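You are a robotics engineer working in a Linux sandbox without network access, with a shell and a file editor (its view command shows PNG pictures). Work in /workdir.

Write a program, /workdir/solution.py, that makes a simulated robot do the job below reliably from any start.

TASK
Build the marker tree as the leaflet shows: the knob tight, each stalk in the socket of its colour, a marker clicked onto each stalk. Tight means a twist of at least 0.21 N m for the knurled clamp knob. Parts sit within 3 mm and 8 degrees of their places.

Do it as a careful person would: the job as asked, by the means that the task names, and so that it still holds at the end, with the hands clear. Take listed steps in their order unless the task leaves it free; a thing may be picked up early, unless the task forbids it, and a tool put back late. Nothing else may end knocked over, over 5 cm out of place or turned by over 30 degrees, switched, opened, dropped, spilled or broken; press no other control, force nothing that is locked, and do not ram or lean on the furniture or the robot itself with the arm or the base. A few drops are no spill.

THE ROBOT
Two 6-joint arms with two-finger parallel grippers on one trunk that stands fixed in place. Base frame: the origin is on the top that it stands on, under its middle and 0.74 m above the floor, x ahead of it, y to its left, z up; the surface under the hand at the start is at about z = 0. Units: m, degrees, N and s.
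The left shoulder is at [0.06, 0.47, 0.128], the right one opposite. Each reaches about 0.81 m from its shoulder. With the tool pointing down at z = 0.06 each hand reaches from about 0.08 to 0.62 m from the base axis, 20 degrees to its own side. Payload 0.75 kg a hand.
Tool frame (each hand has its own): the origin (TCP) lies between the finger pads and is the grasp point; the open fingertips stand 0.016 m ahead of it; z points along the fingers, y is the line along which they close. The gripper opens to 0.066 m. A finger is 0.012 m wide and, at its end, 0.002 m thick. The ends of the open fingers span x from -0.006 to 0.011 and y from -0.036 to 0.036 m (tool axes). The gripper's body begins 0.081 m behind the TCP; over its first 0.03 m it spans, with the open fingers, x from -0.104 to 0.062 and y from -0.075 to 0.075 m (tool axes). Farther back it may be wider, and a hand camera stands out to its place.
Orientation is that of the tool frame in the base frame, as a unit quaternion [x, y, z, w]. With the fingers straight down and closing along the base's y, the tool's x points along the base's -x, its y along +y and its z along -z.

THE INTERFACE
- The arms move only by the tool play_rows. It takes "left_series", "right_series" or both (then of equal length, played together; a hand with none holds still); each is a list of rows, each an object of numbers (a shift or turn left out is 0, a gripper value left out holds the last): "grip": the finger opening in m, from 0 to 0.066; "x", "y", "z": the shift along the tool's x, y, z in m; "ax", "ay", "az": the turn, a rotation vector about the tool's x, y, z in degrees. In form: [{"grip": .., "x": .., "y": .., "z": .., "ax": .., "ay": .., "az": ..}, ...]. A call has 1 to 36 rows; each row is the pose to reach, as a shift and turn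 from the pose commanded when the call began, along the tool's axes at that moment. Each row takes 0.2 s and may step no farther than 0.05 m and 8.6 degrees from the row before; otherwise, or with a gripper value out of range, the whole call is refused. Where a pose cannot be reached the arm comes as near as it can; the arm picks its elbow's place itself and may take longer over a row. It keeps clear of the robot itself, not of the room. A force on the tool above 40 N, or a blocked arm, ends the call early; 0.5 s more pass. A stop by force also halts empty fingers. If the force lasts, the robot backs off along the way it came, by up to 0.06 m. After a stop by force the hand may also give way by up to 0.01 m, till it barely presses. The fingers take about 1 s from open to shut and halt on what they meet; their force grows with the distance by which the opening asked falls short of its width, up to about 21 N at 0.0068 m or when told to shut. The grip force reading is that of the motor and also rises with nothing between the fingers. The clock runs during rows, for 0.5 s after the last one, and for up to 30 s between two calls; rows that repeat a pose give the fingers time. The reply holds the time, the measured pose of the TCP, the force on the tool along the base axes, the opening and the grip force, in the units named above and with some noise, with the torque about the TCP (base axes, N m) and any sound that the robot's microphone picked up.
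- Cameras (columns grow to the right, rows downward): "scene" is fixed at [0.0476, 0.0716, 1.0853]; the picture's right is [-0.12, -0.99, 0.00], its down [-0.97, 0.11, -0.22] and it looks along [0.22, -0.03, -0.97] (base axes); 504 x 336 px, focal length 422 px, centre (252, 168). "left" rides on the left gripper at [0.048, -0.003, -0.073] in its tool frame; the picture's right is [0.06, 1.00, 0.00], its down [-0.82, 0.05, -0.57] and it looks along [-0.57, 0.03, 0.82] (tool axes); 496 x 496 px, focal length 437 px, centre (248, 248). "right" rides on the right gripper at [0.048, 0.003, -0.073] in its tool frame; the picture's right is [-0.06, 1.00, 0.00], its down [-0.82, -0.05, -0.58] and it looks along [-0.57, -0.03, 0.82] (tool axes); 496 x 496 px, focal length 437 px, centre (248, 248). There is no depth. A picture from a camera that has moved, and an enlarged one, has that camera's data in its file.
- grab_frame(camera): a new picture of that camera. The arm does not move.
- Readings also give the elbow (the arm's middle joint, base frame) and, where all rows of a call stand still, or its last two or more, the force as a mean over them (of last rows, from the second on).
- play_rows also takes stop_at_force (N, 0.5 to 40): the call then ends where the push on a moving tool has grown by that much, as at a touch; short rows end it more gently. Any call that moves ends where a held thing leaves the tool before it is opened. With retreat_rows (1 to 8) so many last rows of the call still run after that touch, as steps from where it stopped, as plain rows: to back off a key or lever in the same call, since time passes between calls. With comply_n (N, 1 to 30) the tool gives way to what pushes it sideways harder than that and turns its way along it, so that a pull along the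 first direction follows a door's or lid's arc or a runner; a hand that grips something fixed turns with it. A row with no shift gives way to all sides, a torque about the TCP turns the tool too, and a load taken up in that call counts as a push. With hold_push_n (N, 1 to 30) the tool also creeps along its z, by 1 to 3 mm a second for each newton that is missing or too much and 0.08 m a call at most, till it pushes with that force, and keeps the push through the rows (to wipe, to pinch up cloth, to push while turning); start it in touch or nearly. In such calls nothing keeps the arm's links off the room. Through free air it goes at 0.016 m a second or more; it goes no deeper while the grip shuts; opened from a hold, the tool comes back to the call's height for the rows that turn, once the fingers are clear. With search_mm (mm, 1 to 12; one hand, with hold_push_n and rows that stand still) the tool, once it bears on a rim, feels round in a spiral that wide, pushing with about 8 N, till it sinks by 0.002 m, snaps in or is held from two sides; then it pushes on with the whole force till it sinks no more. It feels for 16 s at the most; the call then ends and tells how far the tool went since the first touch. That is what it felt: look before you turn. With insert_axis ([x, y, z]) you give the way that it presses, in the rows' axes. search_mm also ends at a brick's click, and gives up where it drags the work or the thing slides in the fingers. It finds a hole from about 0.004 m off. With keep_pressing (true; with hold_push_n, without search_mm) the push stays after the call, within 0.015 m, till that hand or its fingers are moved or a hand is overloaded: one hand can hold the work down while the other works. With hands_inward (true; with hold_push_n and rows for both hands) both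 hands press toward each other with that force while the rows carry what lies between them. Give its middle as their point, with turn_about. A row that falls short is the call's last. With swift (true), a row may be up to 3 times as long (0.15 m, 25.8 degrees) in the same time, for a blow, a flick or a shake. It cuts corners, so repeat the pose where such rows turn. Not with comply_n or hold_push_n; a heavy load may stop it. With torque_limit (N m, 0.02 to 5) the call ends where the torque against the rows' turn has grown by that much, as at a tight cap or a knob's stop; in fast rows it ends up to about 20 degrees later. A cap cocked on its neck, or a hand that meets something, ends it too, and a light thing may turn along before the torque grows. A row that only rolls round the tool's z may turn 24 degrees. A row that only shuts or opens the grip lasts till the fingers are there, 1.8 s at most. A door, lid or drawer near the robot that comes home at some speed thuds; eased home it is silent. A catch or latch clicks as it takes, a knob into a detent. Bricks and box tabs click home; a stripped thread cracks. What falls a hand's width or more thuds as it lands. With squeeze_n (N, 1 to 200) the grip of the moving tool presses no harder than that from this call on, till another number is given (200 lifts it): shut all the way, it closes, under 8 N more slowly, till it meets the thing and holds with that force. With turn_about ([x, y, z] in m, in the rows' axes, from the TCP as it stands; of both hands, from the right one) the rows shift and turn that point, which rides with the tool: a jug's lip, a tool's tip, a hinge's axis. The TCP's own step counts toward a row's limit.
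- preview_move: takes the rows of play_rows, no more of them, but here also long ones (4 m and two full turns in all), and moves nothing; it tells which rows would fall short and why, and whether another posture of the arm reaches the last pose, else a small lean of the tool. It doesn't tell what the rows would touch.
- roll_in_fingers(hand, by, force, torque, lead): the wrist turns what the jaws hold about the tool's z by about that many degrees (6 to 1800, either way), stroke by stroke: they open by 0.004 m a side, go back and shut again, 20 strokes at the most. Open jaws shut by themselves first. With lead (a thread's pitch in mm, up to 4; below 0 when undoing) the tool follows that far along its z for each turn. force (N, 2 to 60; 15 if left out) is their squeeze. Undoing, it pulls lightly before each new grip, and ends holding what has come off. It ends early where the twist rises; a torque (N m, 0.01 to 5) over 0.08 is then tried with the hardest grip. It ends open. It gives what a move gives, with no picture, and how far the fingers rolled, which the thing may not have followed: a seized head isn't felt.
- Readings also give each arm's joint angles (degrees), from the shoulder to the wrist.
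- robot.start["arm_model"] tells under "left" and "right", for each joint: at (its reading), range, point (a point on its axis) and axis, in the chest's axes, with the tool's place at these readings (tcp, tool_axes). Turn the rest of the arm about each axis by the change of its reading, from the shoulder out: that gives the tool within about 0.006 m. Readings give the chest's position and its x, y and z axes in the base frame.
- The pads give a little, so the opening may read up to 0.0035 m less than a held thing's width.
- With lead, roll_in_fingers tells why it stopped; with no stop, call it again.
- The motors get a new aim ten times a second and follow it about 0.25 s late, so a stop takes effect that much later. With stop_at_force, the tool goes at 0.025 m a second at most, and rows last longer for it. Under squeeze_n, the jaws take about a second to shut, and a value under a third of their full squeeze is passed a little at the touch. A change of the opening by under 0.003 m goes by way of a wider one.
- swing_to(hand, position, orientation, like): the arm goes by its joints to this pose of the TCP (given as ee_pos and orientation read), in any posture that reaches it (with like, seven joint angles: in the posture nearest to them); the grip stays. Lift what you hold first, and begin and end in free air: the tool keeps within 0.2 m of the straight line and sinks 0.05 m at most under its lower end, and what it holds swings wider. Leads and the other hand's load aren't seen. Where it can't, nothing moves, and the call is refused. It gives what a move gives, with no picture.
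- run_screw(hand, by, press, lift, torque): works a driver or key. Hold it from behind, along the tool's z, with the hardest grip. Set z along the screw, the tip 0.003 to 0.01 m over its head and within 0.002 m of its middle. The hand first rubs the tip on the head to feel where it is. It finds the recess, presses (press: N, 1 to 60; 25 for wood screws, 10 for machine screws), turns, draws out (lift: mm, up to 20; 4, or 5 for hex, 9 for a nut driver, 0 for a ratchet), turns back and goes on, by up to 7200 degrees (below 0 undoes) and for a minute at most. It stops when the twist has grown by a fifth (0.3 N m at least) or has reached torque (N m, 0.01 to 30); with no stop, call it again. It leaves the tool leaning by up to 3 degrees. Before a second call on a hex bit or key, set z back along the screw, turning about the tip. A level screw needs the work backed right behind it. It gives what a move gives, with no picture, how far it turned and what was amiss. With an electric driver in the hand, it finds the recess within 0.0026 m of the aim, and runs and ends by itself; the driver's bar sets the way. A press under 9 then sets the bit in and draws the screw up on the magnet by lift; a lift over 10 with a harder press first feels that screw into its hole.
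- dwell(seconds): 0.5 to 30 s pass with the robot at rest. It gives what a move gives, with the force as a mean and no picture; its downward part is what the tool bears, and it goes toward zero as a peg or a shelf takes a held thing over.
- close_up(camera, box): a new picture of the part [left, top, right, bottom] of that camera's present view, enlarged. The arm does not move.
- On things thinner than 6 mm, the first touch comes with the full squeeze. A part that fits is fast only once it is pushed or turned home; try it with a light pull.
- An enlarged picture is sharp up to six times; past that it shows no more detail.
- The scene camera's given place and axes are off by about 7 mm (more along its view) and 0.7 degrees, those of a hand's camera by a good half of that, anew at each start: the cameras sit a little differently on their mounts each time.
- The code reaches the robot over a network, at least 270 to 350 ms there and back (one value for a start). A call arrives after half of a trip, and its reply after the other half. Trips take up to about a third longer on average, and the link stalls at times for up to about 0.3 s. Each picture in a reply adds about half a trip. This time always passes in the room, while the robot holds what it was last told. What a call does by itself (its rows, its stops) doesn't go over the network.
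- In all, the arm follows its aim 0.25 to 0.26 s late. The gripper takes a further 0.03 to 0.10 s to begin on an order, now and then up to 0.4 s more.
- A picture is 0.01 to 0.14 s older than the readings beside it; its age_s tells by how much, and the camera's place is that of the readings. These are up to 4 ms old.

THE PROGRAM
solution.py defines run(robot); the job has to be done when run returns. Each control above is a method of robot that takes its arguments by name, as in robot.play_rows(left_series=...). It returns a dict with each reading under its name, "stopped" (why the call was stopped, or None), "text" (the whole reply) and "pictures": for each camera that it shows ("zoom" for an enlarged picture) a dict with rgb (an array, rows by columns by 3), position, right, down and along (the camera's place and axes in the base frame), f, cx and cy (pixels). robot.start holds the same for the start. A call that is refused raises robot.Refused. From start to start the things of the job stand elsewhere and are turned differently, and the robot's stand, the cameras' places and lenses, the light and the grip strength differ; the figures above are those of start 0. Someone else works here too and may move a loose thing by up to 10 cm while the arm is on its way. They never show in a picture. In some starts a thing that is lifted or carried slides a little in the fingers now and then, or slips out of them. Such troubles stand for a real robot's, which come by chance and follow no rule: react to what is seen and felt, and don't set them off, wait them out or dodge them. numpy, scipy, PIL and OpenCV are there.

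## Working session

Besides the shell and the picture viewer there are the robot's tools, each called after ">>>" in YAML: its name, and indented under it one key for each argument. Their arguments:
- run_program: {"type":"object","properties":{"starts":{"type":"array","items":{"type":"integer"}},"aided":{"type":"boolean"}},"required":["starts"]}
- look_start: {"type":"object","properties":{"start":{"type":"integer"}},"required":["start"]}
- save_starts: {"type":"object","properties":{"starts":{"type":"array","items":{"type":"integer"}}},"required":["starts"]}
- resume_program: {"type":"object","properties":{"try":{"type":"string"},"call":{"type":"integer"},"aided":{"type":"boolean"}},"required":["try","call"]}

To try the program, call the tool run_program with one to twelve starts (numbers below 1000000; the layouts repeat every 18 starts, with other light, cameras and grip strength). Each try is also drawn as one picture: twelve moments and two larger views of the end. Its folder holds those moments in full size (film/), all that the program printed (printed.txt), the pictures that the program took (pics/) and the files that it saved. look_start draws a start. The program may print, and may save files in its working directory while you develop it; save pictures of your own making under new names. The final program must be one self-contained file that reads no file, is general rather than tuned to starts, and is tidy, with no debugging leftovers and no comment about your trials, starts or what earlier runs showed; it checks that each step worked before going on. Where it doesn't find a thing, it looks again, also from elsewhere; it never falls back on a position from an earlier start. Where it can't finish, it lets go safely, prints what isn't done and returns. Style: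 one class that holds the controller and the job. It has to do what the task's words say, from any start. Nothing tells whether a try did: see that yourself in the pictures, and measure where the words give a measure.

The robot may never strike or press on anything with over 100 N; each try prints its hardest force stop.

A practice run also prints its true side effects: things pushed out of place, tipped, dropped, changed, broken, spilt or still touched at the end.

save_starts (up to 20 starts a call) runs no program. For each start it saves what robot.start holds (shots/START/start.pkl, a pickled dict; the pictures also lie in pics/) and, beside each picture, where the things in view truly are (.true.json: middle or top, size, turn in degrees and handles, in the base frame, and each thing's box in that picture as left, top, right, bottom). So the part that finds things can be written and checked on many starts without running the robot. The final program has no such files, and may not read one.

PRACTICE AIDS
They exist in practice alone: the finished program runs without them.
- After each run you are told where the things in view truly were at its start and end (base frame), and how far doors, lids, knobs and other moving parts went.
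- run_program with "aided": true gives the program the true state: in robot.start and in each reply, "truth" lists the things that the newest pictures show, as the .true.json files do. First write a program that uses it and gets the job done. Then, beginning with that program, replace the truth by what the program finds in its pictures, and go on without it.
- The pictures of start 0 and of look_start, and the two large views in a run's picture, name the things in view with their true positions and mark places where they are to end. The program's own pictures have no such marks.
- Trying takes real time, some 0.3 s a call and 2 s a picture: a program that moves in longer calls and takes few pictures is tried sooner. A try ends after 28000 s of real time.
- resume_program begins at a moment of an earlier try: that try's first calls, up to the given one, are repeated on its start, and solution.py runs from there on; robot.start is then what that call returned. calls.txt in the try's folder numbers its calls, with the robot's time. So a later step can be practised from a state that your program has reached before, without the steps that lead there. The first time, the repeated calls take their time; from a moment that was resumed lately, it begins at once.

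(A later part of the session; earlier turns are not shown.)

```bash
cd /workdir; cat src/p2.py
```

```text
# -------------------------------------------------------------------------------------- the job

WORK_AREA = np.array([[-120, -600], [760, 600]])
ON_TABLE, LEANING, FALLEN = (30, 30, 0.3, 0.1, 0.1, 8), (30, 30, 10, 1, 1, 5), (30, 30, 2.5, 5, 5, 8)
SEATED = (0.4, 0.4, 0.4, 0.6, 0.6, 1.5)
UPRIGHT_CENTRES = {"foot": 16, "washer": 7, "knob": 12, "leaflet": 0, **dict.fromkeys(MARKERS, BALL_CENTRE),
                   **dict.fromkeys(SOCKETS, 32)}
GRIPS = {"cross": SimpleNamespace(width=17.8, height=5.5, pad=(2.5, 11)),
         "washer": SimpleNamespace(width=28, height=5, pad=(2.5, 12)),
         "knob": SimpleNamespace(width=29.4, height=10, pad=(0, 9)),
         **dict.fromkeys(SOCKETS, SimpleNamespace(width=15, height=36, pad=(2.5, 6))),
         **dict.fromkeys(MARKERS, SimpleNamespace(width=25, height=BALL_CENTRE, pad=(2.5, 7)))}
PARTS = ("foot", "cross", *SOCKETS, "knob", "washer", *MARKERS)
SEARCH_ORDER = ("leaflet", "foot", "cross", "rack", *PARTS[2:])
SWEEP = ((260, 90), (260, 290), (80, 130), (440, 90), (440, 330), (-40, 220), (580, 450))
FINGERTIP = np.array([(-3, 0, 17), (8, 0, 17)])
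RETRY_SHIFTS = ((0, 0, 0), (0, 0, 0), (1.3, 0, 2), (-1.3, 0, -2), (0, 1.3, 3), (0, -1.3, -3))
TRIES, HOVER = 10, 55
FIRM_TWIST, LEAST_TWIST = 0.3, 0.24


def mounting(title, parts, parent, seat, entry, push=7, clear=None):
    """A step of the leaflet. Over its seat, the part hangs free above clear and has to fit from entry down."""
    return SimpleNamespace(title=title, parts=parts, parent=parent, seat=seat, entry=entry, push=push, clear=clear or entry)


CROSS_STEP = mounting("the cross on the foot", ("cross",), "foot", shift(z=POST_TOP), 9, clear=27)
WASHER_STEP = mounting("the washer on the stud", ("washer",), "cross", shift(z=HUB_TOP), 17)
KNOB_STEP = mounting("the knob on the stud", ("knob",), "cross", shift(z=HUB_TOP + WASHER_TOP), 8)
TIGHT_STEP = SimpleNamespace(title="the knob tight", parts=())
STALK_STEPS = [mounting(f"the {colour} stalk in its socket", (colour,), "cross", shift(x, y, SOCKET_TOP - PEG_LENGTH),
                        PEG_LENGTH) for colour, (x, y) in SOCKETS.items()]
MARKER_STEPS = [mounting(f"a marker on the {colour} stalk", MARKERS, colour, shift(z=length - TIP_LENGTH), TIP_LENGTH, 14)
                for colour, length in STALK_LENGTHS.items()]
STEPS = [CROSS_STEP, WASHER_STEP, KNOB_STEP, TIGHT_STEP, *STALK_STEPS, *MARKER_STEPS]


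def label(name):
    return f"the {name} stalk" if name in SOCKETS else "the " + name


def spun(pose, pitch=15):
    return [pose @ turn(Z, angle) for angle in range(0, 360, pitch)]


def resting_poses(name):
    """The ways in which a part may rest, about the point by which it is found."""
    if name == "leaflet":
        return [turn(Z, heading) @ turn(X, 60.3) for heading in range(-105, -74, 3)]
    poses = [shift(z=RACK_FLOOR if name in SOCKETS else 0)]
    if name in MARKERS:
        poses += [pose @ turn(Y, 73.5) @ shift(z=-BALL_CENTRE) for pose in spun(shift(z=12.5), 20)]
    if name in SOCKETS:
        poses += [pose @ turn(Y, 90) @ shift(z=-32) for pose in spun(shift(z=7.5), 6)]
    return poses


def camera_frame(camera):
    return camera + " camera" if camera in SIDES else camera


def cheapest(entries):
    return min(entries, key=lambda entry: entry[0], default=(np.inf, None))


def opening_for(name):
    return GRIPS[name].width + (30 if name == "cross" else 20)


def grip_choices(name, pose, upright):
    """Lists of poses of the TCP on a part, each list with its cost; within a list the part goes to its goal alike."""
    grip = GRIPS[name]
    standing = pose[2, 2] > 0.7
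    tilts = (0,) if upright else (0, 15, 25, 35, 45, -15, -25) if standing else (35, 45, 55, 65, 75, 90, -35, -45, -60, -75, -90)
    choices = []
    for tilt in tilts:
        tool = pointing_down(0, tilt) @ shift(-grip.pad[0], 0, -grip.pad[1])
        if name == "cross":
            choices += [(abs(tilt) / 15 + 2 * bool(back), [turn(Z, arm) @ shift(28, 0, grip.height) @ turn(Z, back) @ tool])
                        for arm in range(0, 360, 90) for back in (0, 180)]
        else:
            level = 0 if standing else np.degrees(np.arctan2(pose[2, 1], pose[2, 0]))
            spins = range(0, 360, 15) if standing else (level, level + 180)
            cost = abs(tilt - 15 * (name in MARKERS)) / 15 + (tilt < 0)
            choices.append((cost, [shift(z=grip.height) @ turn(Z, spin) @ tool for spin in spins]))

    def off_the_ground(tool):
        lowest = carry(pose @ tool, FINGERTIP)[:, 2].min() - min(pose[2, 3], carry(pose, SKINS[name])[:, 2].min())
        return inv(pose) @ shift(z=max(1.2 - lowest, 0)) @ pose @ tool

    return sorted(((cost, [off_the_ground(tool) for tool in tools]) for cost, tools in choices), key=lambda entry: entry[0])


class Failed(Exception):
    pass


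class MarkerTreeJob:
    def __init__(self, robot):
        self.robot = robot
        self.reply = robot.start
        names = [side + what for side in SIDES for what in (" offsets", " sag", "", " camera")] + ["scene", *MODELS]
        self.slots = {name: slice(6 * i, 6 * i + 6) for i, name in enumerate(names)}
        self.belief = SimpleNamespace(frames={}, errors=np.zeros(6 * len(names)), cov=np.zeros((6 * len(names),) * 2))
        self.arms = {side: SimpleNamespace(aim=None, heading=0, lag=np.zeros((2, 6)), seen_at=np.zeros(6),
                                           camera_offsets=[], held=None, fingers_seen=False) for side in SIDES}
        self.seats = {colour: ("rack", shift(x, y, RACK_FLOOR)) for colour, (x, y) in RACK_HOLES.items()}
        self.last_seen, self.fallen, self.mirages, self.jams = {}, set(), [], []
        self.table_view = self.turn_costs = None
        self.caught = self.tight = False
        self.read(robot.start)
        for side in SIDES:
            self.doubt(side + " offsets", np.diag([1.2, 1.5, 1.5, 2.5, 2.5, 3.5]) ** 2)
            self.doubt(side + " sag", np.diag([0, 0.15, 0.15, 0.7, 0.7, 0]) ** 2)
            self.belief.frames[side] = SimpleNamespace(parent=None, local=np.eye(4))
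            self.anchor(side + " camera", self.place(side) @ camera_mount(side), (3, 3, 5.5, 0.4, 0.4, 0.4), side)
        self.lenses = {camera: SimpleNamespace(focal=picture["f"], centre=np.array([picture["cx"], picture["cy"]]),
                                               size=np.array(picture["rgb"].shape[1::-1]))
                       for camera, picture in robot.start["pictures"].items()}
        self.anchor("scene", given_pose(robot.start["pictures"]["scene"]), (8, 8, 10, 0.7, 0.7, 0.7))

    # ----------------------------------------------------------------- what is believed to be where

    def read(self, reply):
        """Takes over the readings; the TCP's position is read more finely than the joints and refines them."""
        self.reply = reply
        for side, arm in self.arms.items():
            joints = np.delete(reply[side + "_joint angles"], 2)
            chain = linkage(side, joints)
            tip = chain.tool[:3, 3]
            slopes = point_speeds(chain.twists, tip)
            miss = np.multiply(reply[side + "_ee_pos"], 1000) - tip
            arm.joints = joints + slopes.T @ np.linalg.solve(slopes @ slopes.T + 6 * np.eye(3), miss)
            arm.opening = 1000 * reply[side + "_gripper_width"]

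    def read_camera(self, side, picture):
        """A picture's place tells whether the joints have crept on since they were read."""
        arm = self.arms[side]
        chain = linkage(side, arm.joints)
        eye, weights = chain.tool @ camera_mount(side), np.array([1, 1, 1, 3, 3, 3])
        arm.camera_offsets.append(apart(eye, given_pose(picture)))
        crept = (arm.camera_offsets[-1] - np.median(arm.camera_offsets, axis=0)) * weights
        slopes = motions(chain, eye[:3, 3]) * weights[:, None]
        arm.joints = arm.joints + np.linalg.solve(slopes.T @ slopes + np.eye(6), slopes.T @ crept)

    def joint_errors(self, side, joints):
        offsets, sag = (self.belief.errors[self.slots[side + what]] for what in (" offsets", " sag"))
        return offsets + sag * weight_torques(linkage(side, joints))

    def true_chain(self, side, joints):
        return linkage(side, joints + self.joint_errors(side, joints))

    def place(self, name):
        if name is None:
            return np.eye(4)
        frame = self.belief.frames[name]
        if name in SIDES:
            return self.true_chain(name, self.arms[name].joints).tool @ frame.local
        return self.place(frame.parent) @ frame.local

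    def known(self, name):
        return name in self.belief.frames

    def root(self, name):
        parent = self.belief.frames[name].parent
        return self.root(parent) if parent in MODELS else name

    def is_held(self, name):
        return any(arm.held == name for arm in self.arms.values())

    def seated_on(self, parent):
        return [name for name, (holder, _) in self.seats.items() if holder == parent]

    @staticmethod
    def freedoms(pose):
        axes = pose[:3, :3]
        return np.hstack([np.vstack([axes, 0 * axes]), twists(axes.T, pose[:3, 3])])

    def sway(self, name):
        """The twist of a frame for each number that the filter estimates."""
        parent = self.belief.frames[name].parent
        columns = self.sway(parent) if parent else np.zeros((6, len(self.belief.errors)))
        columns[:, self.slots[name]] = self.freedoms(self.place(name))
        if name in SIDES:
            chain = self.true_chain(name, self.arms[name].joints)
            columns[:, self.slots[name + " offsets"]] = chain.twists
            columns[:, self.slots[name + " sag"]] = chain.twists * weight_torques(chain)
        return columns

    def doubt(self, name, covariance):
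        slot, cov = self.slots[name], self.belief.cov
        cov[slot], cov[:, slot] = 0, 0
        cov[slot, slot] = covariance

    def anchor(self, name, pose, spread, parent=None, about=None):
        """Starts a new belief: a pose that rides on a parent, uncertain by spread along the axes of about."""
        self.belief.frames[name] = SimpleNamespace(parent=parent, local=inv(self.place(parent)) @ pose)
        self.doubt(name, 0)
        self.unsettle(name, spread, about)

    def unsettle(self, name, spread, about=None):
        """Allows for a body having moved by about so much along the axes of about, or of the base."""
        pose, slot = self.place(name), self.slots[name]
        about = shift(*pose[:3, 3]) if about is None else about
        root = np.linalg.solve(self.freedoms(pose), self.freedoms(about)) * spread
        self.belief.cov[slot, slot] += root @ root.T

    def spin(self, name, angle):
        """Turns a belief about its own axis, and takes that angle as certain."""
        slot, cov = self.slots[name], self.belief.cov
        back = np.kron(np.eye(2), turn(Z, -angle)[:3, :3]) * (1, 1, 1, 1, 1, 0)
        self.belief.frames[name].local = self.belief.frames[name].local @ turn(Z, angle)
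        cov[slot] = back @ cov[slot]
        cov[:, slot] = cov[:, slot] @ back.T

    def fill(self, parent):
        """Believes what is seated on a body to be there."""
        for name in self.seated_on(parent):
            self.anchor(name, self.place(parent) @ self.seats[name][1], SEATED, parent)
            self.fill(name)

    def forget(self, name):
        for child in [other for other, frame in self.belief.frames.items() if frame.parent == name]:
            self.forget(child)
        self.last_seen[name] = self.place(name)[:3, 3]
        del self.belief.frames[name]

    @contextmanager
    def imagining(self):
        kept = self.belief, self.seats
        self.belief, self.seats = copy.deepcopy(kept)
        try:
            yield
        finally:
            self.belief, self.seats = kept

    def correct(self, change):
        self.belief.errors += change
        for name, frame in self.belief.frames.items():
            frame.local = frame.local @ step(change[self.slots[name]])

    def loosen(self, side):
        """What the joint errors leave unexplained fades and renews itself as the arm moves."""
        arm, slot, cov = self.arms[side], self.slots[side], self.belief.cov
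        kept = np.exp(-norm(arm.joints - arm.seen_at) / 80 - 0.02)
        arm.seen_at = arm.joints
        frame = self.belief.frames[side]
        frame.local = step(kept * between(np.eye(4), frame.local))
        cov[slot] *= kept
        cov[:, slot] *= kept
        cov[slot, slot] += (1 - kept ** 2) * np.diag([0.7, 0.7, 0.7, 0.15, 0.15, 0.15]) ** 2

    def bodies(self, view):
        bodies = {name: (self.place(name), solids) for name, solids in MODELS.items() if self.known(name)}
        side = self.belief.frames[view.camera].parent
        if side:
            bodies[side] = self.place(side), fingers(self.arms[side].opening)
        return bodies

    # --------------------------------------------------------------------------------------- seeing

    def edges(self, view, name):
        return outline(view, self.place(view.camera), self.bodies(view), name)

    def edge_slopes(self, view, name, edges):
        """The pixels of the edges, and how fast each moves along its normal with each estimated number."""
        eye, points = self.place(view.camera), carry(self.place(name), edges.points)
        pixels, depth = project(view, eye, points), carry(inv(eye), points)[:, 2:]
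        inward = -((pixels - view.centre) * edges.normals).sum(1)
        gradients = (np.c_[view.focal * edges.normals, inward] / depth) @ eye[:3, :3].T
        return pixels, np.hstack([gradients, np.cross(points, gradients)]) @ (self.sway(name) - self.sway(view.camera))

    def pixels_per_mm(self, view, name):
        return view.focal / norm(self.place(name)[:3, 3] - self.place(view.camera)[:3, 3])

    def fit(self, view, name, edges, offset, reach):
        """Draws the edges onto the picture's, beginning with a shift; returns how unlikely that correction was."""
        cov, total = self.belief.cov, np.zeros(len(self.belief.errors))
        blur = 0.3 ** 2 + (0.15 * self.pixels_per_mm(view, name)) ** 2
        for stage, width in enumerate((0, reach, reach, (reach + 2) / 2, 2.5, 2)):
            if stage in (1, 3, 5):
                edges = self.edges(view, name)
            pixels, slopes = self.edge_slopes(view, name, edges)
            misses, found = find_edges(view, edges, pixels, width) if stage else (edges.normals @ offset, True)
            worth = found * np.where(edges.bounding, 1, 0.4) / blur / max(1, len(pixels) / 30)
            change = np.zeros_like(total)
            for tolerance in (width, width / 2, width / 4) if stage else (1e3,):
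                weighted = slopes.T * (worth / (1 + ((misses - slopes @ change) / tolerance) ** 2))
                information = weighted @ slopes
                gain = inv(np.eye(len(cov)) + information @ cov)
                pull = gain @ (weighted @ misses + information @ total)
                change = cov @ pull - total
            self.correct(change)
            total += change
        self.belief.cov = (cov @ gain + gain.T @ cov) / 2
        return pull @ total

    def support(self, view, name):
        """The share of a body's edges, and of its colours, that the picture bears out."""
        edges = self.edges(view, name)
        if edges.bounding.sum() < 12:
            return 0
        misses, found = find_edges(view, edges, edges.pixels, 3)
        close = found & (abs(misses) < np.clip((3 if name == "leaflet" else 0.5) * self.pixels_per_mm(view, name), 1, 3))
        share = np.average(close, weights=edges.bounding * (1.0 + edges.sure))
        return share if self.is_held(name) else share * likeness(view, edges)

    def see(self, view, name):
        """Fits a body near its believed place: True if it is there, False if not, None if it is out of sight."""
        edges = self.edges(view, name)
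        if edges.bounding.sum() < 14:
            return None
        _, slopes = self.edge_slopes(view, name, edges)
        spread = np.sqrt(((slopes @ self.belief.cov) * slopes).sum(1).max())
        reach = np.clip(min(2 * spread, 0.06 * np.ptp(edges.pixels, axis=0).max()), 2.5, 30)
        before, needed = self.belief, 0.8 if name in SIDES else 0.6
        for offset in [offset for _, offset in best_shifts(view, edges, min(3 * spread + 2, 130), 2)] + [np.zeros(2)]:
            self.belief = copy.deepcopy(before)
            if self.fit(view, name, edges, offset, reach) < 45 and self.support(view, name) > needed:
                return True
        self.belief = before
        return False

    def on_plane(self, view, pixels, height):
        eye = self.place(view.camera)
        rays = sight_lines(view, eye, np.reshape(pixels, (-1, 2)))
        return eye[:3, 3] + rays * (eye[2, 3] - height) / np.maximum(-rays[:, 2:], 0.05)

    def slide_to_fit(self, view, name, pose, radius, count=1):
        """Slides a guessed pose over the table to where its edges fit best: a list of (score, pose)."""
        eye = self.place(view.camera)
        edges = outline(view, eye, {name: (pose, MODELS[name])}, name)
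        if edges.bounding.sum() < 14:
            return []
        middle = carry(pose, edges.points.mean(0))
        pixel = project(view, eye, middle)
        return [(score * likeness(view, edges, offset), shift(*self.on_plane(view, pixel + offset, middle[2])[0] - middle) @ pose)
                for score, offset in best_shifts(view, edges, radius, count)]

    def guesses_by_colour(self, view, name):
        """Poses of the cross or the rack from pairs of coloured patches."""
        layout, height = (SOCKETS, 19) if name == "cross" else (RACK_HOLES, 38)
        spots = {colour: self.on_plane(view, colour_spots(view, colour), height)[:, :2] @ (1, 1j) for colour in layout}
        for first, second in itertools.combinations(layout, 2):
            start, end = complex(*layout[first]), complex(*layout[second])
            for one, other in itertools.product(spots[first], spots[second]):
                if abs(abs(other - one) - abs(end - start)) < 8 + 0.06 * abs(end - start):
                    heading = np.angle((other - one) / (end - start))
                    origin = (one + other - (start + end) * np.exp(1j * heading)) / 2
                    yield from self.slide_to_fit(view, name, shift(origin.real, origin.imag) @ turn(Z, np.degrees(heading)), 10)

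    def grounded(self, view, pixel, height):
        """Where on the table, the rack or the foot a thing rests whose middle, so high, shows at this pixel."""
        floors = {name: (self.place(name), MODELS[name]) for name in ("foot", "rack") if self.known(name)}
        for level in (20, 16, RACK_FLOOR, 0):
            x, y, _ = self.on_plane(view, pixel, level + height)[0]
            if not level or abs(40 - cast(floors, np.array([x, y, 40]), -Z[None]).depth[0] - level) < 2:
                return x, y, level

    def guesses(self, view, name, nearby):
        """Likely poses of a body anywhere in a picture, or only where it is believed to show; the best first."""
        def ranked(found, count):
            chosen = []
            for score, pose in sorted(found, key=lambda guess: -guess[0]):
                if (len(chosen) < count and all(norm(between(pose, other)) > 6 for _, other in chosen)
                        and self.is_free(view, name, pose)):
                    chosen.append((score, pose))
            return chosen

        if name in ("cross", "rack"):
            return ranked(self.guesses_by_colour(view, name), 4)
        rests, centre = resting_poses(name), (0, 0, UPRIGHT_CENTRES[name])
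        if nearby is not None:
            pixels = [project(view, self.place(view.camera), carry(nearby, centre))]
        elif name in SOCKETS:
            pixels = colour_spots(view, name)
        else:
            tile = 200 if name == "leaflet" else 100
            grid = np.stack(np.meshgrid(*[np.arange(tile / 2, side, tile) for side in view.size]), -1)
            spots = [spot for spot in self.on_plane(view, grid, centre[2]) if (np.clip(spot[:2], *WORK_AREA) == spot[:2]).all()]
            rough = [guess for x, y, _ in spots for rest in (rests[1::2] if name == "leaflet" else rests[:1])
                     for guess in self.slide_to_fit(view, name, shift(x, y) @ rest, 0.6 * tile, 3)]
            pixels = [project(view, self.place(view.camera), carry(pose, centre)) for _, pose in ranked(rough, 10)]
        fine = []
        for pixel in pixels:
            poses = [shift(*self.on_plane(view, pixel, carry(rests[0], centre)[2])[0, :2]) @ rest for rest in rests]
            if name in GRIPS:
                poses[name in SOCKETS:] = [shift(*self.grounded(view, pixel, carry(rest, centre)[2])) @ rest
                                           for rest in rests[name in SOCKETS:]]
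            fine += ranked([guess for pose in poses for guess in self.slide_to_fit(view, name, pose, 20 if name == "leaflet" else 6)], 2)
        return ranked(fine, 8)

    def is_free(self, view, name, pose):
        """Whether a body could be at this pose: on the table, clear of the robot and of what is known."""
        points = carry(pose, SKINS[name][::7])
        middle = points.mean(0)
        if (np.clip(middle[:2], *WORK_AREA) != middle[:2]).any() or norm(middle[:2]) < 60:
            return False
        if any(norm(middle[:2] - (60, 470 * sign)) < 95 for sign in SIDES.values()):
            return False
        eye = self.place(view.camera)[:3, 3]
        others = {other: body for other, body in self.bodies(view).items() if other != name}
        sunk = np.any([gap(solid, carry(inv(place), points)) < 0.5 for place, solids in others.values() for solid in solids]
                      + [np.zeros(len(points), bool)], axis=0)
        hits = cast(others, eye, unit(points - eye))
        taken = (hits.depth < norm(points - eye, axis=1) - 4) | np.isin(hits.owner, ("washer", "knob", *MARKERS))
        return taken.mean() < 0.6 and sunk.mean() < 0.3

    def turn_to_sockets(self, view):
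        """Turns the believed foot so that the sockets of its cross lie on their colours."""
        spots = {colour: colour_spots(view, colour) for colour in SOCKETS}

        def miss(angle):
            cross = self.place("foot") @ turn(Z, angle) @ self.seats["cross"][1]
            pixels = project(view, self.place(view.camera), carry(cross, [(x, y, SOCKET_TOP) for x, y in SOCKETS.values()]))
            return sum(norm(spots[colour] - pixel, axis=1).min(initial=40) for colour, pixel in zip(SOCKETS, pixels))

        self.belief.frames["foot"].local = self.place("foot") @ turn(Z, min(range(360), key=miss))

    def find(self, view, name, needed=0.62, nearby=None):
        """Looks for a body in a picture, however it may rest, and keeps the pose that fits best."""
        before, best = self.belief, (needed, self.belief)
        self.belief = empty = copy.deepcopy(before)
        if self.known(name):
            self.forget(name)
        for _, pose in self.guesses(view, name, nearby):
            self.belief = copy.deepcopy(empty)
            self.anchor(name, pose, LEANING if name == "leaflet" else FALLEN if name in self.fallen else ON_TABLE)
            bodies = [name]
            if name == "foot" and "cross" in self.seats:
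                self.turn_to_sockets(view)
                bodies.append("cross")
            self.fill(name)
            for body in bodies:
                self.fit(view, body, self.edges(view, body), np.zeros(2), 7 if name == "leaflet" or body != name else 4)
            doubt = 0.15 * sum(norm(self.place(name)[:2, 3] - spot[:2]) < 15 for spot in self.mirages)
            best = max(best, (min(self.support(view, body) for body in bodies) - doubt, self.belief), key=lambda entry: entry[0])
        self.belief = best[1]
        if self.belief is not before:
            self.seats.pop(name, None)
            if name == "foot":
                self.turn_costs = None
        return self.belief is not before
```

```bash
cd /workdir; cat src/p3.py src/p4.py
```

```text
    # --------------------------------------------------------------------------------------- moving

    def ask(self, control, **arguments):
        try:
            reply = getattr(self.robot, control)(**arguments)
        except self.robot.Refused as refusal:
            raise Failed(f"a call was refused: {refusal}") from refusal
        if "left_ee_pos" in reply:
            self.read(reply)
        self.caught |= "snap" in str(reply.get("heard"))
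        return reply

    def aim_for(self, side, joints, heading):
        """The joint angles to ask for, so that sag and friction leave the arm at these when it comes from heading."""
        load = weight_torques(linkage(side, joints))
        sag, friction = self.arms[side].lag + (SAG + SAG_PER_NM * load, FRICTION + FRICTION_PER_NM * abs(load))
        return joints - sag + heading * friction

    def regain_aim(self, side):
        """Gives the arm a known aim where it stands, since rows are counted from the aim."""
        arm = self.arms[side]
        arm.aim, arm.heading = self.aim_for(side, arm.joints, 0), 0
        pose = linkage(side, arm.aim).tool
        self.ask("swing_to", hand=side, position=(pose[:3, 3] / 1000).tolist(),
                 orientation=Rotation.from_matrix(pose[:3, :3]).as_quat().tolist())

    def play(self, side, aims, **options):
        """Plays rows through these joint aims; False if a torque limit ended them."""
        arm = self.arms[side]
        for first in range(0, len(aims), 36):
            batch = aims[first:first + 36]
            rows = rows_between(linkage(side, arm.aim).tool, [linkage(side, aim).tool for aim in batch])
            stopped = self.ask("play_rows", **{side + "_series": rows}, **options)["stopped"]
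            arm.aim = None if stopped else batch[-1]
            if stopped and "torque grew" in stopped:
                return False
            if stopped:
                raise Failed("the arm was " + stopped)
        return True

    def aims_along(self, side, waypoints, pace):
        """Aims that lead from here through joint waypoints, and the way each joint moves last."""
        aims, start, heading = [], self.arms[side].joints, np.zeros(6)
        for end in waypoints:
            travel, before = end - start, heading
            heading = np.where(abs(travel) > 0.02, np.sign(travel), heading)
            chains = [linkage(side, start + share * travel) for share in (0, 0.5, 1)]
            count = int(max(max(norm(point_speeds(chain.twists, chain.tool[:3, 3]) @ travel) / pace,
                                norm(np.degrees(chain.twists[3:]) @ travel) / 7) for chain in chains)) + 1
            aims += [self.aim_for(side, start + travel * i / count, heading)
                     for i in range(int((heading == before).all()), count + 1)]
            start = end
        return aims, heading

    def follow(self, side, waypoints, pace=40, free=True, ease=True):
        """Moves through joint waypoints by at most pace a row, and learns from how a free move ends.

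        With ease, the aim ends in the middle of the joints' friction; without, ready to go on the same way."""
        arm, goal = self.arms[side], waypoints[-1]
        if arm.aim is None:
            self.regain_aim(side)
        aims, heading = self.aims_along(side, waypoints, pace)
        self.play(side, aims + (aims[-1:] * 2 + [self.aim_for(side, goal, 0)] if ease else []))
        arm.heading = 0 if ease else heading
        if free:
            miss = np.clip(arm.joints - goal, -0.5, 0.5) * abs(heading)
            arm.lag += 0.2 * np.array([miss, -miss * heading])

    def readings_for(self, side, pose):
        """The joint readings at which the TCP truly has this pose; None out of reach."""
        joints = joints_for(side, pose @ inv(self.belief.frames[side].local))
        if joints is None:
            return None
        joints = joints - self.joint_errors(side, joints)
        return joints if (joints > LOWEST).all() and (joints < HIGHEST).all() else None

    def line_to(self, side, pose, spacing=8):
        start = self.place(side)
        motion = between(start, pose)
        count = int(norm(motion[:3]) / spacing) + 1
        waypoints = [self.readings_for(side, start @ step(motion * (i + 1) / count)) for i in range(count)]
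        if any(joints is None for joints in waypoints):
            raise Failed("a straight move leads out of reach")
        return waypoints

    def glide(self, side, pose, pace=12, free=True, ease=True):
        self.follow(side, self.line_to(side, pose, max(pace - 1, 4)), pace, free, ease)

    def nudge(self, side, travel, rows=1):
        """Moves the aim on by these joint angles, and across the friction of the joints that turn back."""
        arm = self.arms[side]
        heading = np.where(travel != 0, np.sign(travel), arm.heading)
        start = arm.aim + 0.8 * (self.aim_for(side, arm.joints, heading) - self.aim_for(side, arm.joints, arm.heading))
        arm.heading = heading
        self.play(side, [start + travel * (i + 1) / rows for i in range(rows)])

    def steer(self, side, pose, point=(0, 0, 0)):
        """One short move that brings a point of the tool towards its place at this pose.

        The wrist moves most finely and does most; joints that would move very little or turn back stay out of it."""
        arm, now = self.arms[side], self.place(side)
        motion, scale = apart(now, pose, point), np.array([0.1, 0.1, 0.4, 0.6, 0.6, 0.6])
        slopes = motions(self.true_chain(side, arm.joints), carry(now, point)) / scale[:, None]
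        used = np.ones(6, bool)
        for least in (0.5, 1, 0):
            equations = np.vstack([slopes * used, np.eye(6) / 4])
            travel = np.linalg.lstsq(equations, np.r_[motion / scale, np.zeros(6)], rcond=None)[0]
            used &= abs(travel) >= least * np.array([0.15, 0.1, 0.15, 0.04, 0.04, 0.3]) * (1 + (travel * arm.heading < 0))
        self.nudge(side, 0.9 * travel * used, int(norm(motion[:3]) / 2.5) + 1)

    def advance(self, side, motion, pace=2.5):
        """Moves the aim on by a shift of the tool along the base's axes."""
        chain = self.true_chain(side, self.arms[side].joints)
        travel = np.linalg.solve(motions(chain, chain.tool[:3, 3]), np.r_[motion, 0, 0, 0])
        self.nudge(side, travel * (abs(travel) > 0.01 * norm(motion)), int(norm(motion) / pace) + 1)

    def roll(self, side, angle, pace=23, hold=0, **options):
        """Rolls the hand about its own axis, clockwise when it points down; False if a torque limit ended it."""
        arm, count = self.arms[side], int(abs(angle) / pace) + 1
        travel = -SIDES[side] * angle * np.eye(6)[5]
        aims = [arm.aim + travel * min(i + 1, count) / count for i in range(count + hold)]
        through = self.play(side, aims, **options)
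        if not through:
            self.regain_aim(side)
        return through

    def back_off(self, side, motion):
        """Moves the hand along this shift, or as much of it as is within reach."""
        for share in (1, 0.6, 0.3):
            pose = shift(*share * motion) @ self.place(side)
            joints = self.readings_for(side, pose)
            if joints is not None and joints[2] > 12:
                return self.glide(side, pose, free=False)

    def set_fingers(self, side, opening):
        self.ask("play_rows", **{side + "_series": [{"grip": opening / 1000}] * 2})

    # ------------------------------------------------------------------------------------- planning

    def obstacles(self, side, without=None, other_joints=PARKED):
        """Rows of (point, radius) over everything that this arm must not touch."""
        skins = [carry(self.place(name), skin) for name, skin in SKINS.items()
                 if self.known(name) and name not in (without, self.arms[side].held)]
        points = np.vstack(skins + [FIXTURES])
        share = np.linspace(0, 0.7, 30)[:, None]
        pole = np.hstack([80 * Z + share * (self.place("scene")[:3, 3] - 80 * Z), 24 + 70 * share])
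        limbs = limb_points(linkage(other_side(side), other_joints), 6)
        return np.vstack([np.c_[points, np.ones(len(points))], pole, np.c_[limbs, np.linspace(50, 130, len(limbs))]])

    def clearance(self, side, joints, hand, obstacles, load=None):
        """The least distance of hand, forearm and load (its pose in the hand) from the table and the obstacles."""
        chain = self.true_chain(side, joints)
        limbs = limb_points(chain, 3)
        near = obstacles[norm(obstacles[:, :3] - carry(chain.tool, (0, 0, -70)), axis=1) < 210 + obstacles[:, 3]]
        checks = [(chain.tool, hand, near), (chain.tool, HAND_BODY[:-1], np.c_[limbs, np.full(len(limbs), 28)]),
                  (chain.links[3], FOREARM, obstacles[obstacles[:, 2] > 160])]
        if load is not None:
            checks.append((chain.tool @ load, MODELS[self.arms[side].held], near))
        heights = [carry(chain.tool, solid.corners)[:, 2].min() for solid in hand]
        gaps = [min(heights[:len(HAND_BODY)]), 5 * min(heights) + 2]
        for pose, solids, spheres in checks:
            local = carry(inv(pose), spheres[:, :3])
            gaps += [np.min(gap(solid, local) - spheres[:, 3], initial=99) for solid in solids]
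        return min(gaps)

    def strain(self, side, pose, hand, obstacles, room=3.5):
        """How awkward a pose of the TCP is; infinite if it is out of reach or touches something."""
        joints = self.readings_for(side, pose)
        if joints is None or joints[2] < 24 or joints[4] < 16 or max(abs(joints[3::2])) > 160:
            return np.inf
        spare = self.clearance(side, joints, hand, obstacles) - room
        if spare < 0:
            return np.inf
        return (max(0, 1 - spare / 15) ** 2 * 3 + max(0, 3 - joints[2] / 20) ** 2 + max(0, 3 - joints[4] / 15) ** 2
                + (joints[3] / 60) ** 2 + (joints[5] / 150) ** 2)

    def blind(self):
        """Whether something tall may stand where nothing is believed to be."""
        return not all(self.known(name) for name in ("foot", *self.seated_on("rack")))

    def travel(self, side, goal):
        """Takes the arm to these joint readings, as low as the things on the way allow."""
        arm = self.arms[side]
        hand = HAND_BODY + finger_room(arm.opening)
        obstacles = self.obstacles(side, other_joints=self.arms[other_side(side)].joints)
        load = self.belief.frames[arm.held].local if arm.held else None
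        start = arm.joints

        def raised(joints, angle):
            return np.r_[joints[0], max(joints[1] - angle, -80), joints[2:]]

        def room(joints):
            return self.clearance(side, joints, hand, obstacles, load)

        def tightest(route):
            least = np.inf
            for begin, end in zip([start] + route, route):
                count = int(max(abs(end - begin) / (2, 2, 2, 5, 5, 5))) + 1
                for joints in np.linspace(begin, end, count + 1)[1:]:
                    allowed = min([20] + [near + max(abs(joints - rest)[:3]) / 2 - 2 for rest, near in ends])
                    least = min(least, room(joints) - allowed)
                    if least < -25:
                        return least
            return least

        ends = [(start, room(start)), (goal, room(goal))]
        heights = [linkage(side, joints).tool[2, 3] for joints in (start, goal)]
        routes = [] if self.blind() else [[goal]]
        for detour in ([], [np.r_[(start[0] + goal[0]) / 2, PARKED[1:]]], [READY]):
            for level in (260, 330, 430) if self.blind() else (60, 110, 170, 240, 330, 430):
                first, last = (raised(joints, np.degrees(max(level - height, 0) / reach_of(side, joints)))
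                               for joints, height in zip((start, goal), heights))
                routes.append([first, *detour, last, goal])
        tried = []
        for route in routes:
            tried.append((tightest(route), route))
            if tried[-1][0] >= 0:
                break
        margin, route = max(tried, key=lambda entry: entry[0])
        if margin < -12:
            raise Failed("there is no clear way for the arm")
        self.follow(side, route)

    def go_to(self, side, pose):
        joints = self.readings_for(side, pose)
        if joints is None:
            raise Failed("a pose is out of reach")
        self.travel(side, joints)

    def park(self, side):
        if max(abs(self.arms[side].joints - PARKED)) > 5:
            self.travel(side, PARKED)

    def viewpoint(self, side, target, distance, wish):
        """A free pose from which the hand's camera sees a point, as near to the wished attitude as may be."""
        hand, obstacles = HAND_BODY + finger_room(self.arms[side].opening), self.obstacles(side)
        mount = camera_mount(side)
        sight = carry(mount, distance * unit(Z - 0.17 * Y))
        tall = {name: (self.place(name), MODELS[name]) for name in ("leaflet", *SOCKETS) if self.known(name)}
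        best = (np.inf, None)
        for heading, tilt in itertools.product(range(0, 360, 20), (-20, 0, 20, 40)):
            pose = shift(*target) @ pointing_down(heading, tilt) @ shift(*-sight)
            cost = (norm(between(wish, pose)[3:]) / 25) ** 2
            if cost < best[0]:
                eye = (pose @ mount)[:3, 3]
                hidden = cast(tall, eye, unit(target - eye)[None]).depth[0] < distance - 25
                best = min(best, (cost + 30 * hidden + self.strain(side, pose, hand, obstacles, 25), pose),
                           key=lambda entry: entry[0])
        return best[1]

    def plan(self, name, goals, upright=False):
        """The easiest way to take a part and bring it to one of the goals, given as (cost, pose)."""
        hand = HAND_BODY + finger_room(opening_for(name))
        best, here = SimpleNamespace(cost=np.inf, name=name), self.place(name)
        for side in SIDES:
            around, ahead = self.obstacles(side), self.obstacles(side, name)
            for extra, grips in grip_choices(name, here, upright):
                if extra < best.cost:
                    cost, grip = cheapest((self.strain(side, here @ grip, hand, around), grip) for grip in grips)
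                    if extra + cost < best.cost:
                        cost += extra + self.best_goal(side, grip, goals, hand, ahead)[0]
                        if cost < best.cost:
                            best = SimpleNamespace(cost=cost, name=name, side=side, grip=grip)
        return best

    def best_goal(self, side, grip, goals, hand, obstacles):
        def reachable(goal):
            return self.readings_for(side, shift(z=HOVER) @ goal @ grip) is not None

        return cheapest((extra + self.strain(side, shift(z=4) @ goal @ grip, hand, obstacles), goal)
                        for extra, goal in goals if extra < np.inf and reachable(goal))

    # -------------------------------------------------------------------------------------- looking

    def picture(self, camera):
        picture = self.ask("grab_frame", camera=camera)["pictures"][camera]
        if camera in SIDES:
            self.read_camera(camera, picture)
            self.loosen(camera)
        return prepare(picture["rgb"], picture["f"], (picture["cx"], picture["cy"]), camera_frame(camera))

    def enlarged(self, camera, point, size):
        """An enlarged picture of so many pixels round a point."""
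        lens = self.lenses[camera]
        middle = project(lens, self.place(camera_frame(camera)), point)
        corner = np.clip(middle - size / 2, 0, lens.size - size).astype(int).tolist()
        picture = self.ask("close_up", camera=camera, box=corner + [edge + size for edge in corner])["pictures"]["zoom"]
        return prepare(picture["rgb"], picture["f"], (picture["cx"], picture["cy"]), camera_frame(camera))

    def overview(self):
        """The scene camera's whole view, three times enlarged, pieced together from nine tiles."""
        plain = self.ask("grab_frame", camera="scene")["pictures"]["scene"]
        height, width = plain["rgb"].shape[:2]
        whole = cv2.resize(plain["rgb"], None, fx=3, fy=3).astype(np.float32)
        for row, column in itertools.product(range(3), repeat=2):
            area = [column * width // 3, row * height // 3, (column + 1) * width // 3, (row + 1) * height // 3]
            tile = self.ask("close_up", camera="scene", box=area)["pictures"]["zoom"]["rgb"]
            part = whole[3 * area[1]:3 * area[3], 3 * area[0]:3 * area[2]]
            part[:] = cv2.resize(tile, part.shape[1::-1]) * (part.mean((0, 1)) / tile.mean((0, 1)))
        self.table_view = prepare(whole, 3 * plain["f"], (3 * plain["cx"], 3 * plain["cy"]), "scene")
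        return self.table_view

    def look(self, side):
        """Takes a picture with a hand's camera and fits all that is known; returns it with what was borne out."""
        view, arm = self.picture(side), self.arms[side]
        if not arm.held and arm.opening > 30 and self.see(view, side):
            arm.fingers_seen = True
        view.seen = {name: self.see(view, name) for name in SEARCH_ORDER[1:] if self.known(name) and not self.is_held(name)}
        return view

    def look_at(self, side, target, distance, swerve=0, lean=0):
        """Looks at a point, from the arm's own side or so far round from it; None if the camera cannot get there."""
        heading = np.degrees(np.arctan2(target[1] - 470 * SIDES[side], target[0] - 60))
        pose = self.viewpoint(side, np.array(target, float), distance, pointing_down(heading + swerve, lean))
        if pose is None:
            return None
        self.park(other_side(side))
        self.go_to(side, pose)
        return self.look(side)

    def nearer_first(self, point):
        return sorted(SIDES, key=lambda side: (bool(self.arms[side].held), -SIDES[side] * point[1]))

    def missing(self):
        return [name for name in PARTS if not self.known(name)]

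    def find_missing(self, view):
        for name in SEARCH_ORDER:
            if not self.known(name) and (name not in self.seats or self.seats[name][0] == "rack"):
                if not self.find(view, name) and name in MARKERS:
                    break

    def search_views(self):
        """Pictures round where the missing parts were last seen, from the scene camera, and all over the table."""
        for spot in [self.last_seen[name] for name in self.missing() if name in self.last_seen and not self.blind()]:
            yield self.look_at(self.nearer_first(spot)[0], (*spot[:2], 10), 300)
        for side in SIDES:
            self.park(side)
        yield self.overview()
        for swerve, side in itertools.product((0, 80, -80), SIDES):
            for x, y in SWEEP:
                yield self.look_at(side, (x, y * SIDES[side], 0), 420 if self.blind() else 330, swerve)

    def locate(self, *names):
        """Makes sure that one of these parts is known, by a search for all that are missing."""
        if not any(map(self.known, names)):
            for view in filter(None, self.search_views()):
                self.find_missing(view)
                if not self.missing():
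                    break
        if not any(map(self.known, names)):
            raise Failed(f"{label(names[0])} is nowhere to be seen")

    def survey(self):
        """Finds the things, and learns the errors of each arm and camera from several looks at them."""
        for side, arm in self.arms.items():
            self.follow(side, [np.r_[arm.joints[0], arm.joints[1] - 20, arm.joints[2:]], PARKED])
        self.find_missing(self.overview())
        self.locate("foot")
        for side in ("right", "left"):
            foot, own = self.place("foot")[:3, 3] + 30 * Z, (260, 270 * SIDES[side], 0)
            for target, distance, swerve in ((foot, 330, 0), (foot, 250, 65), (foot, 250, -65), (own, 330, 0)):
                view = self.look_at(side, target, 420 if self.blind() else distance, swerve)
                if view:
                    self.find_missing(view)
        for name in self.missing()[:1]:
            self.locate(name)

    def measure_boss(self, side, swerve):
        """Turns the believed foot to its square boss, by the directions of the edges in an enlarged picture."""
        view = self.look_at(side, carry(self.place("foot"), BOSS_TOP * Z), 150, swerve, 20)
        if not view:
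            return False
        self.insist(view, "foot")
        foot = self.place("foot")
        view = self.enlarged(side, carry(foot, BOSS_TOP * Z), 124)
        eye = inv(foot) @ self.place(view.camera)
        x, y = np.meshgrid(*[np.arange(-9, 9.1, 0.2)] * 2)
        points = np.dstack([x, y, np.full_like(x, BOSS_TOP - 0.4)])
        down, right = np.gradient(cv2.GaussianBlur(sample(view.tone, project(view, eye, points))[..., 0], (0, 0), 1.5))
        stud = rod(5, BOSS_TOP - 1, STUD_TOP + 1, "metal")
        clear = np.isinf(pierce(stud, eye[:3, 3], unit(points.reshape(-1, 3) - eye[:3, 3]))[0])
        slopes = (right + 1j * down)[clear.reshape(x.shape) & (np.hypot(x, y) < 8)]
        vote = (slopes ** 4 / (abs(slopes) ** 2 + 1e-12)).sum() / (abs(slopes) ** 2).sum()
        if abs(vote) > 0.3:
            self.spin("foot", np.degrees(np.angle(vote)) / 4)
        return abs(vote) > 0.3

    def track(self, view, name):
        """Like see, but allows for a held part having slid, or another having been pushed a little."""
        before = copy.deepcopy(self.belief)
        seen = self.see(view, name)
        support = self.support(view, name) if seen else 0
        if seen is None or support > 0.85:
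            return seen
        steady, self.belief = self.belief, before
        if self.is_held(name):
            self.unsettle(name, (3, 0.3, 4, 1, 10, 1), self.pad(self.belief.frames[name].parent, name))
        else:
            self.unsettle(self.root(name), (5, 5, 0, 0, 0, 4))
        if self.see(view, name) and self.support(view, name) > support + 0.1:
            return True
        self.belief = steady
        return seen

    def insist(self, view, name):
        """Fails, with the belief put right as far as this picture allows, unless a body is where it was."""
        seen, root = self.track(view, name), self.root(name)
        if seen and name == root and name in (*MARKERS, *SOCKETS):
            support = self.support(view, name)
            if support < 0.85 and self.find(view, name, support + 0.08, self.place(name)):
                raise Failed(f"{label(name)} rests otherwise than it seemed")
        if seen is False:
            if root != "foot" or not self.see(view, "foot"):
                self.mirages.append(self.place(name)[:3, 3])
                self.forget(root)
                self.find_missing(view)
            elif name not in self.seats:
                self.forget(name)
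            raise Failed(f"{label(name)} is not where it was")

    def confirm(self, side, name=None):
        """Fits the held part, a body, and all that is joined to that body, to a new picture."""
        view, held = self.picture(side), self.arms[side].held
        if held and not self.holds(side):
            raise Failed(f"{label(held)} has left the fingers")
        if held:
            self.track(view, held)
        if name:
            self.insist(view, name)
            for other in MODELS:
                if self.known(other) and other != name and self.root(other) == self.root(name):
                    self.see(view, other)
```

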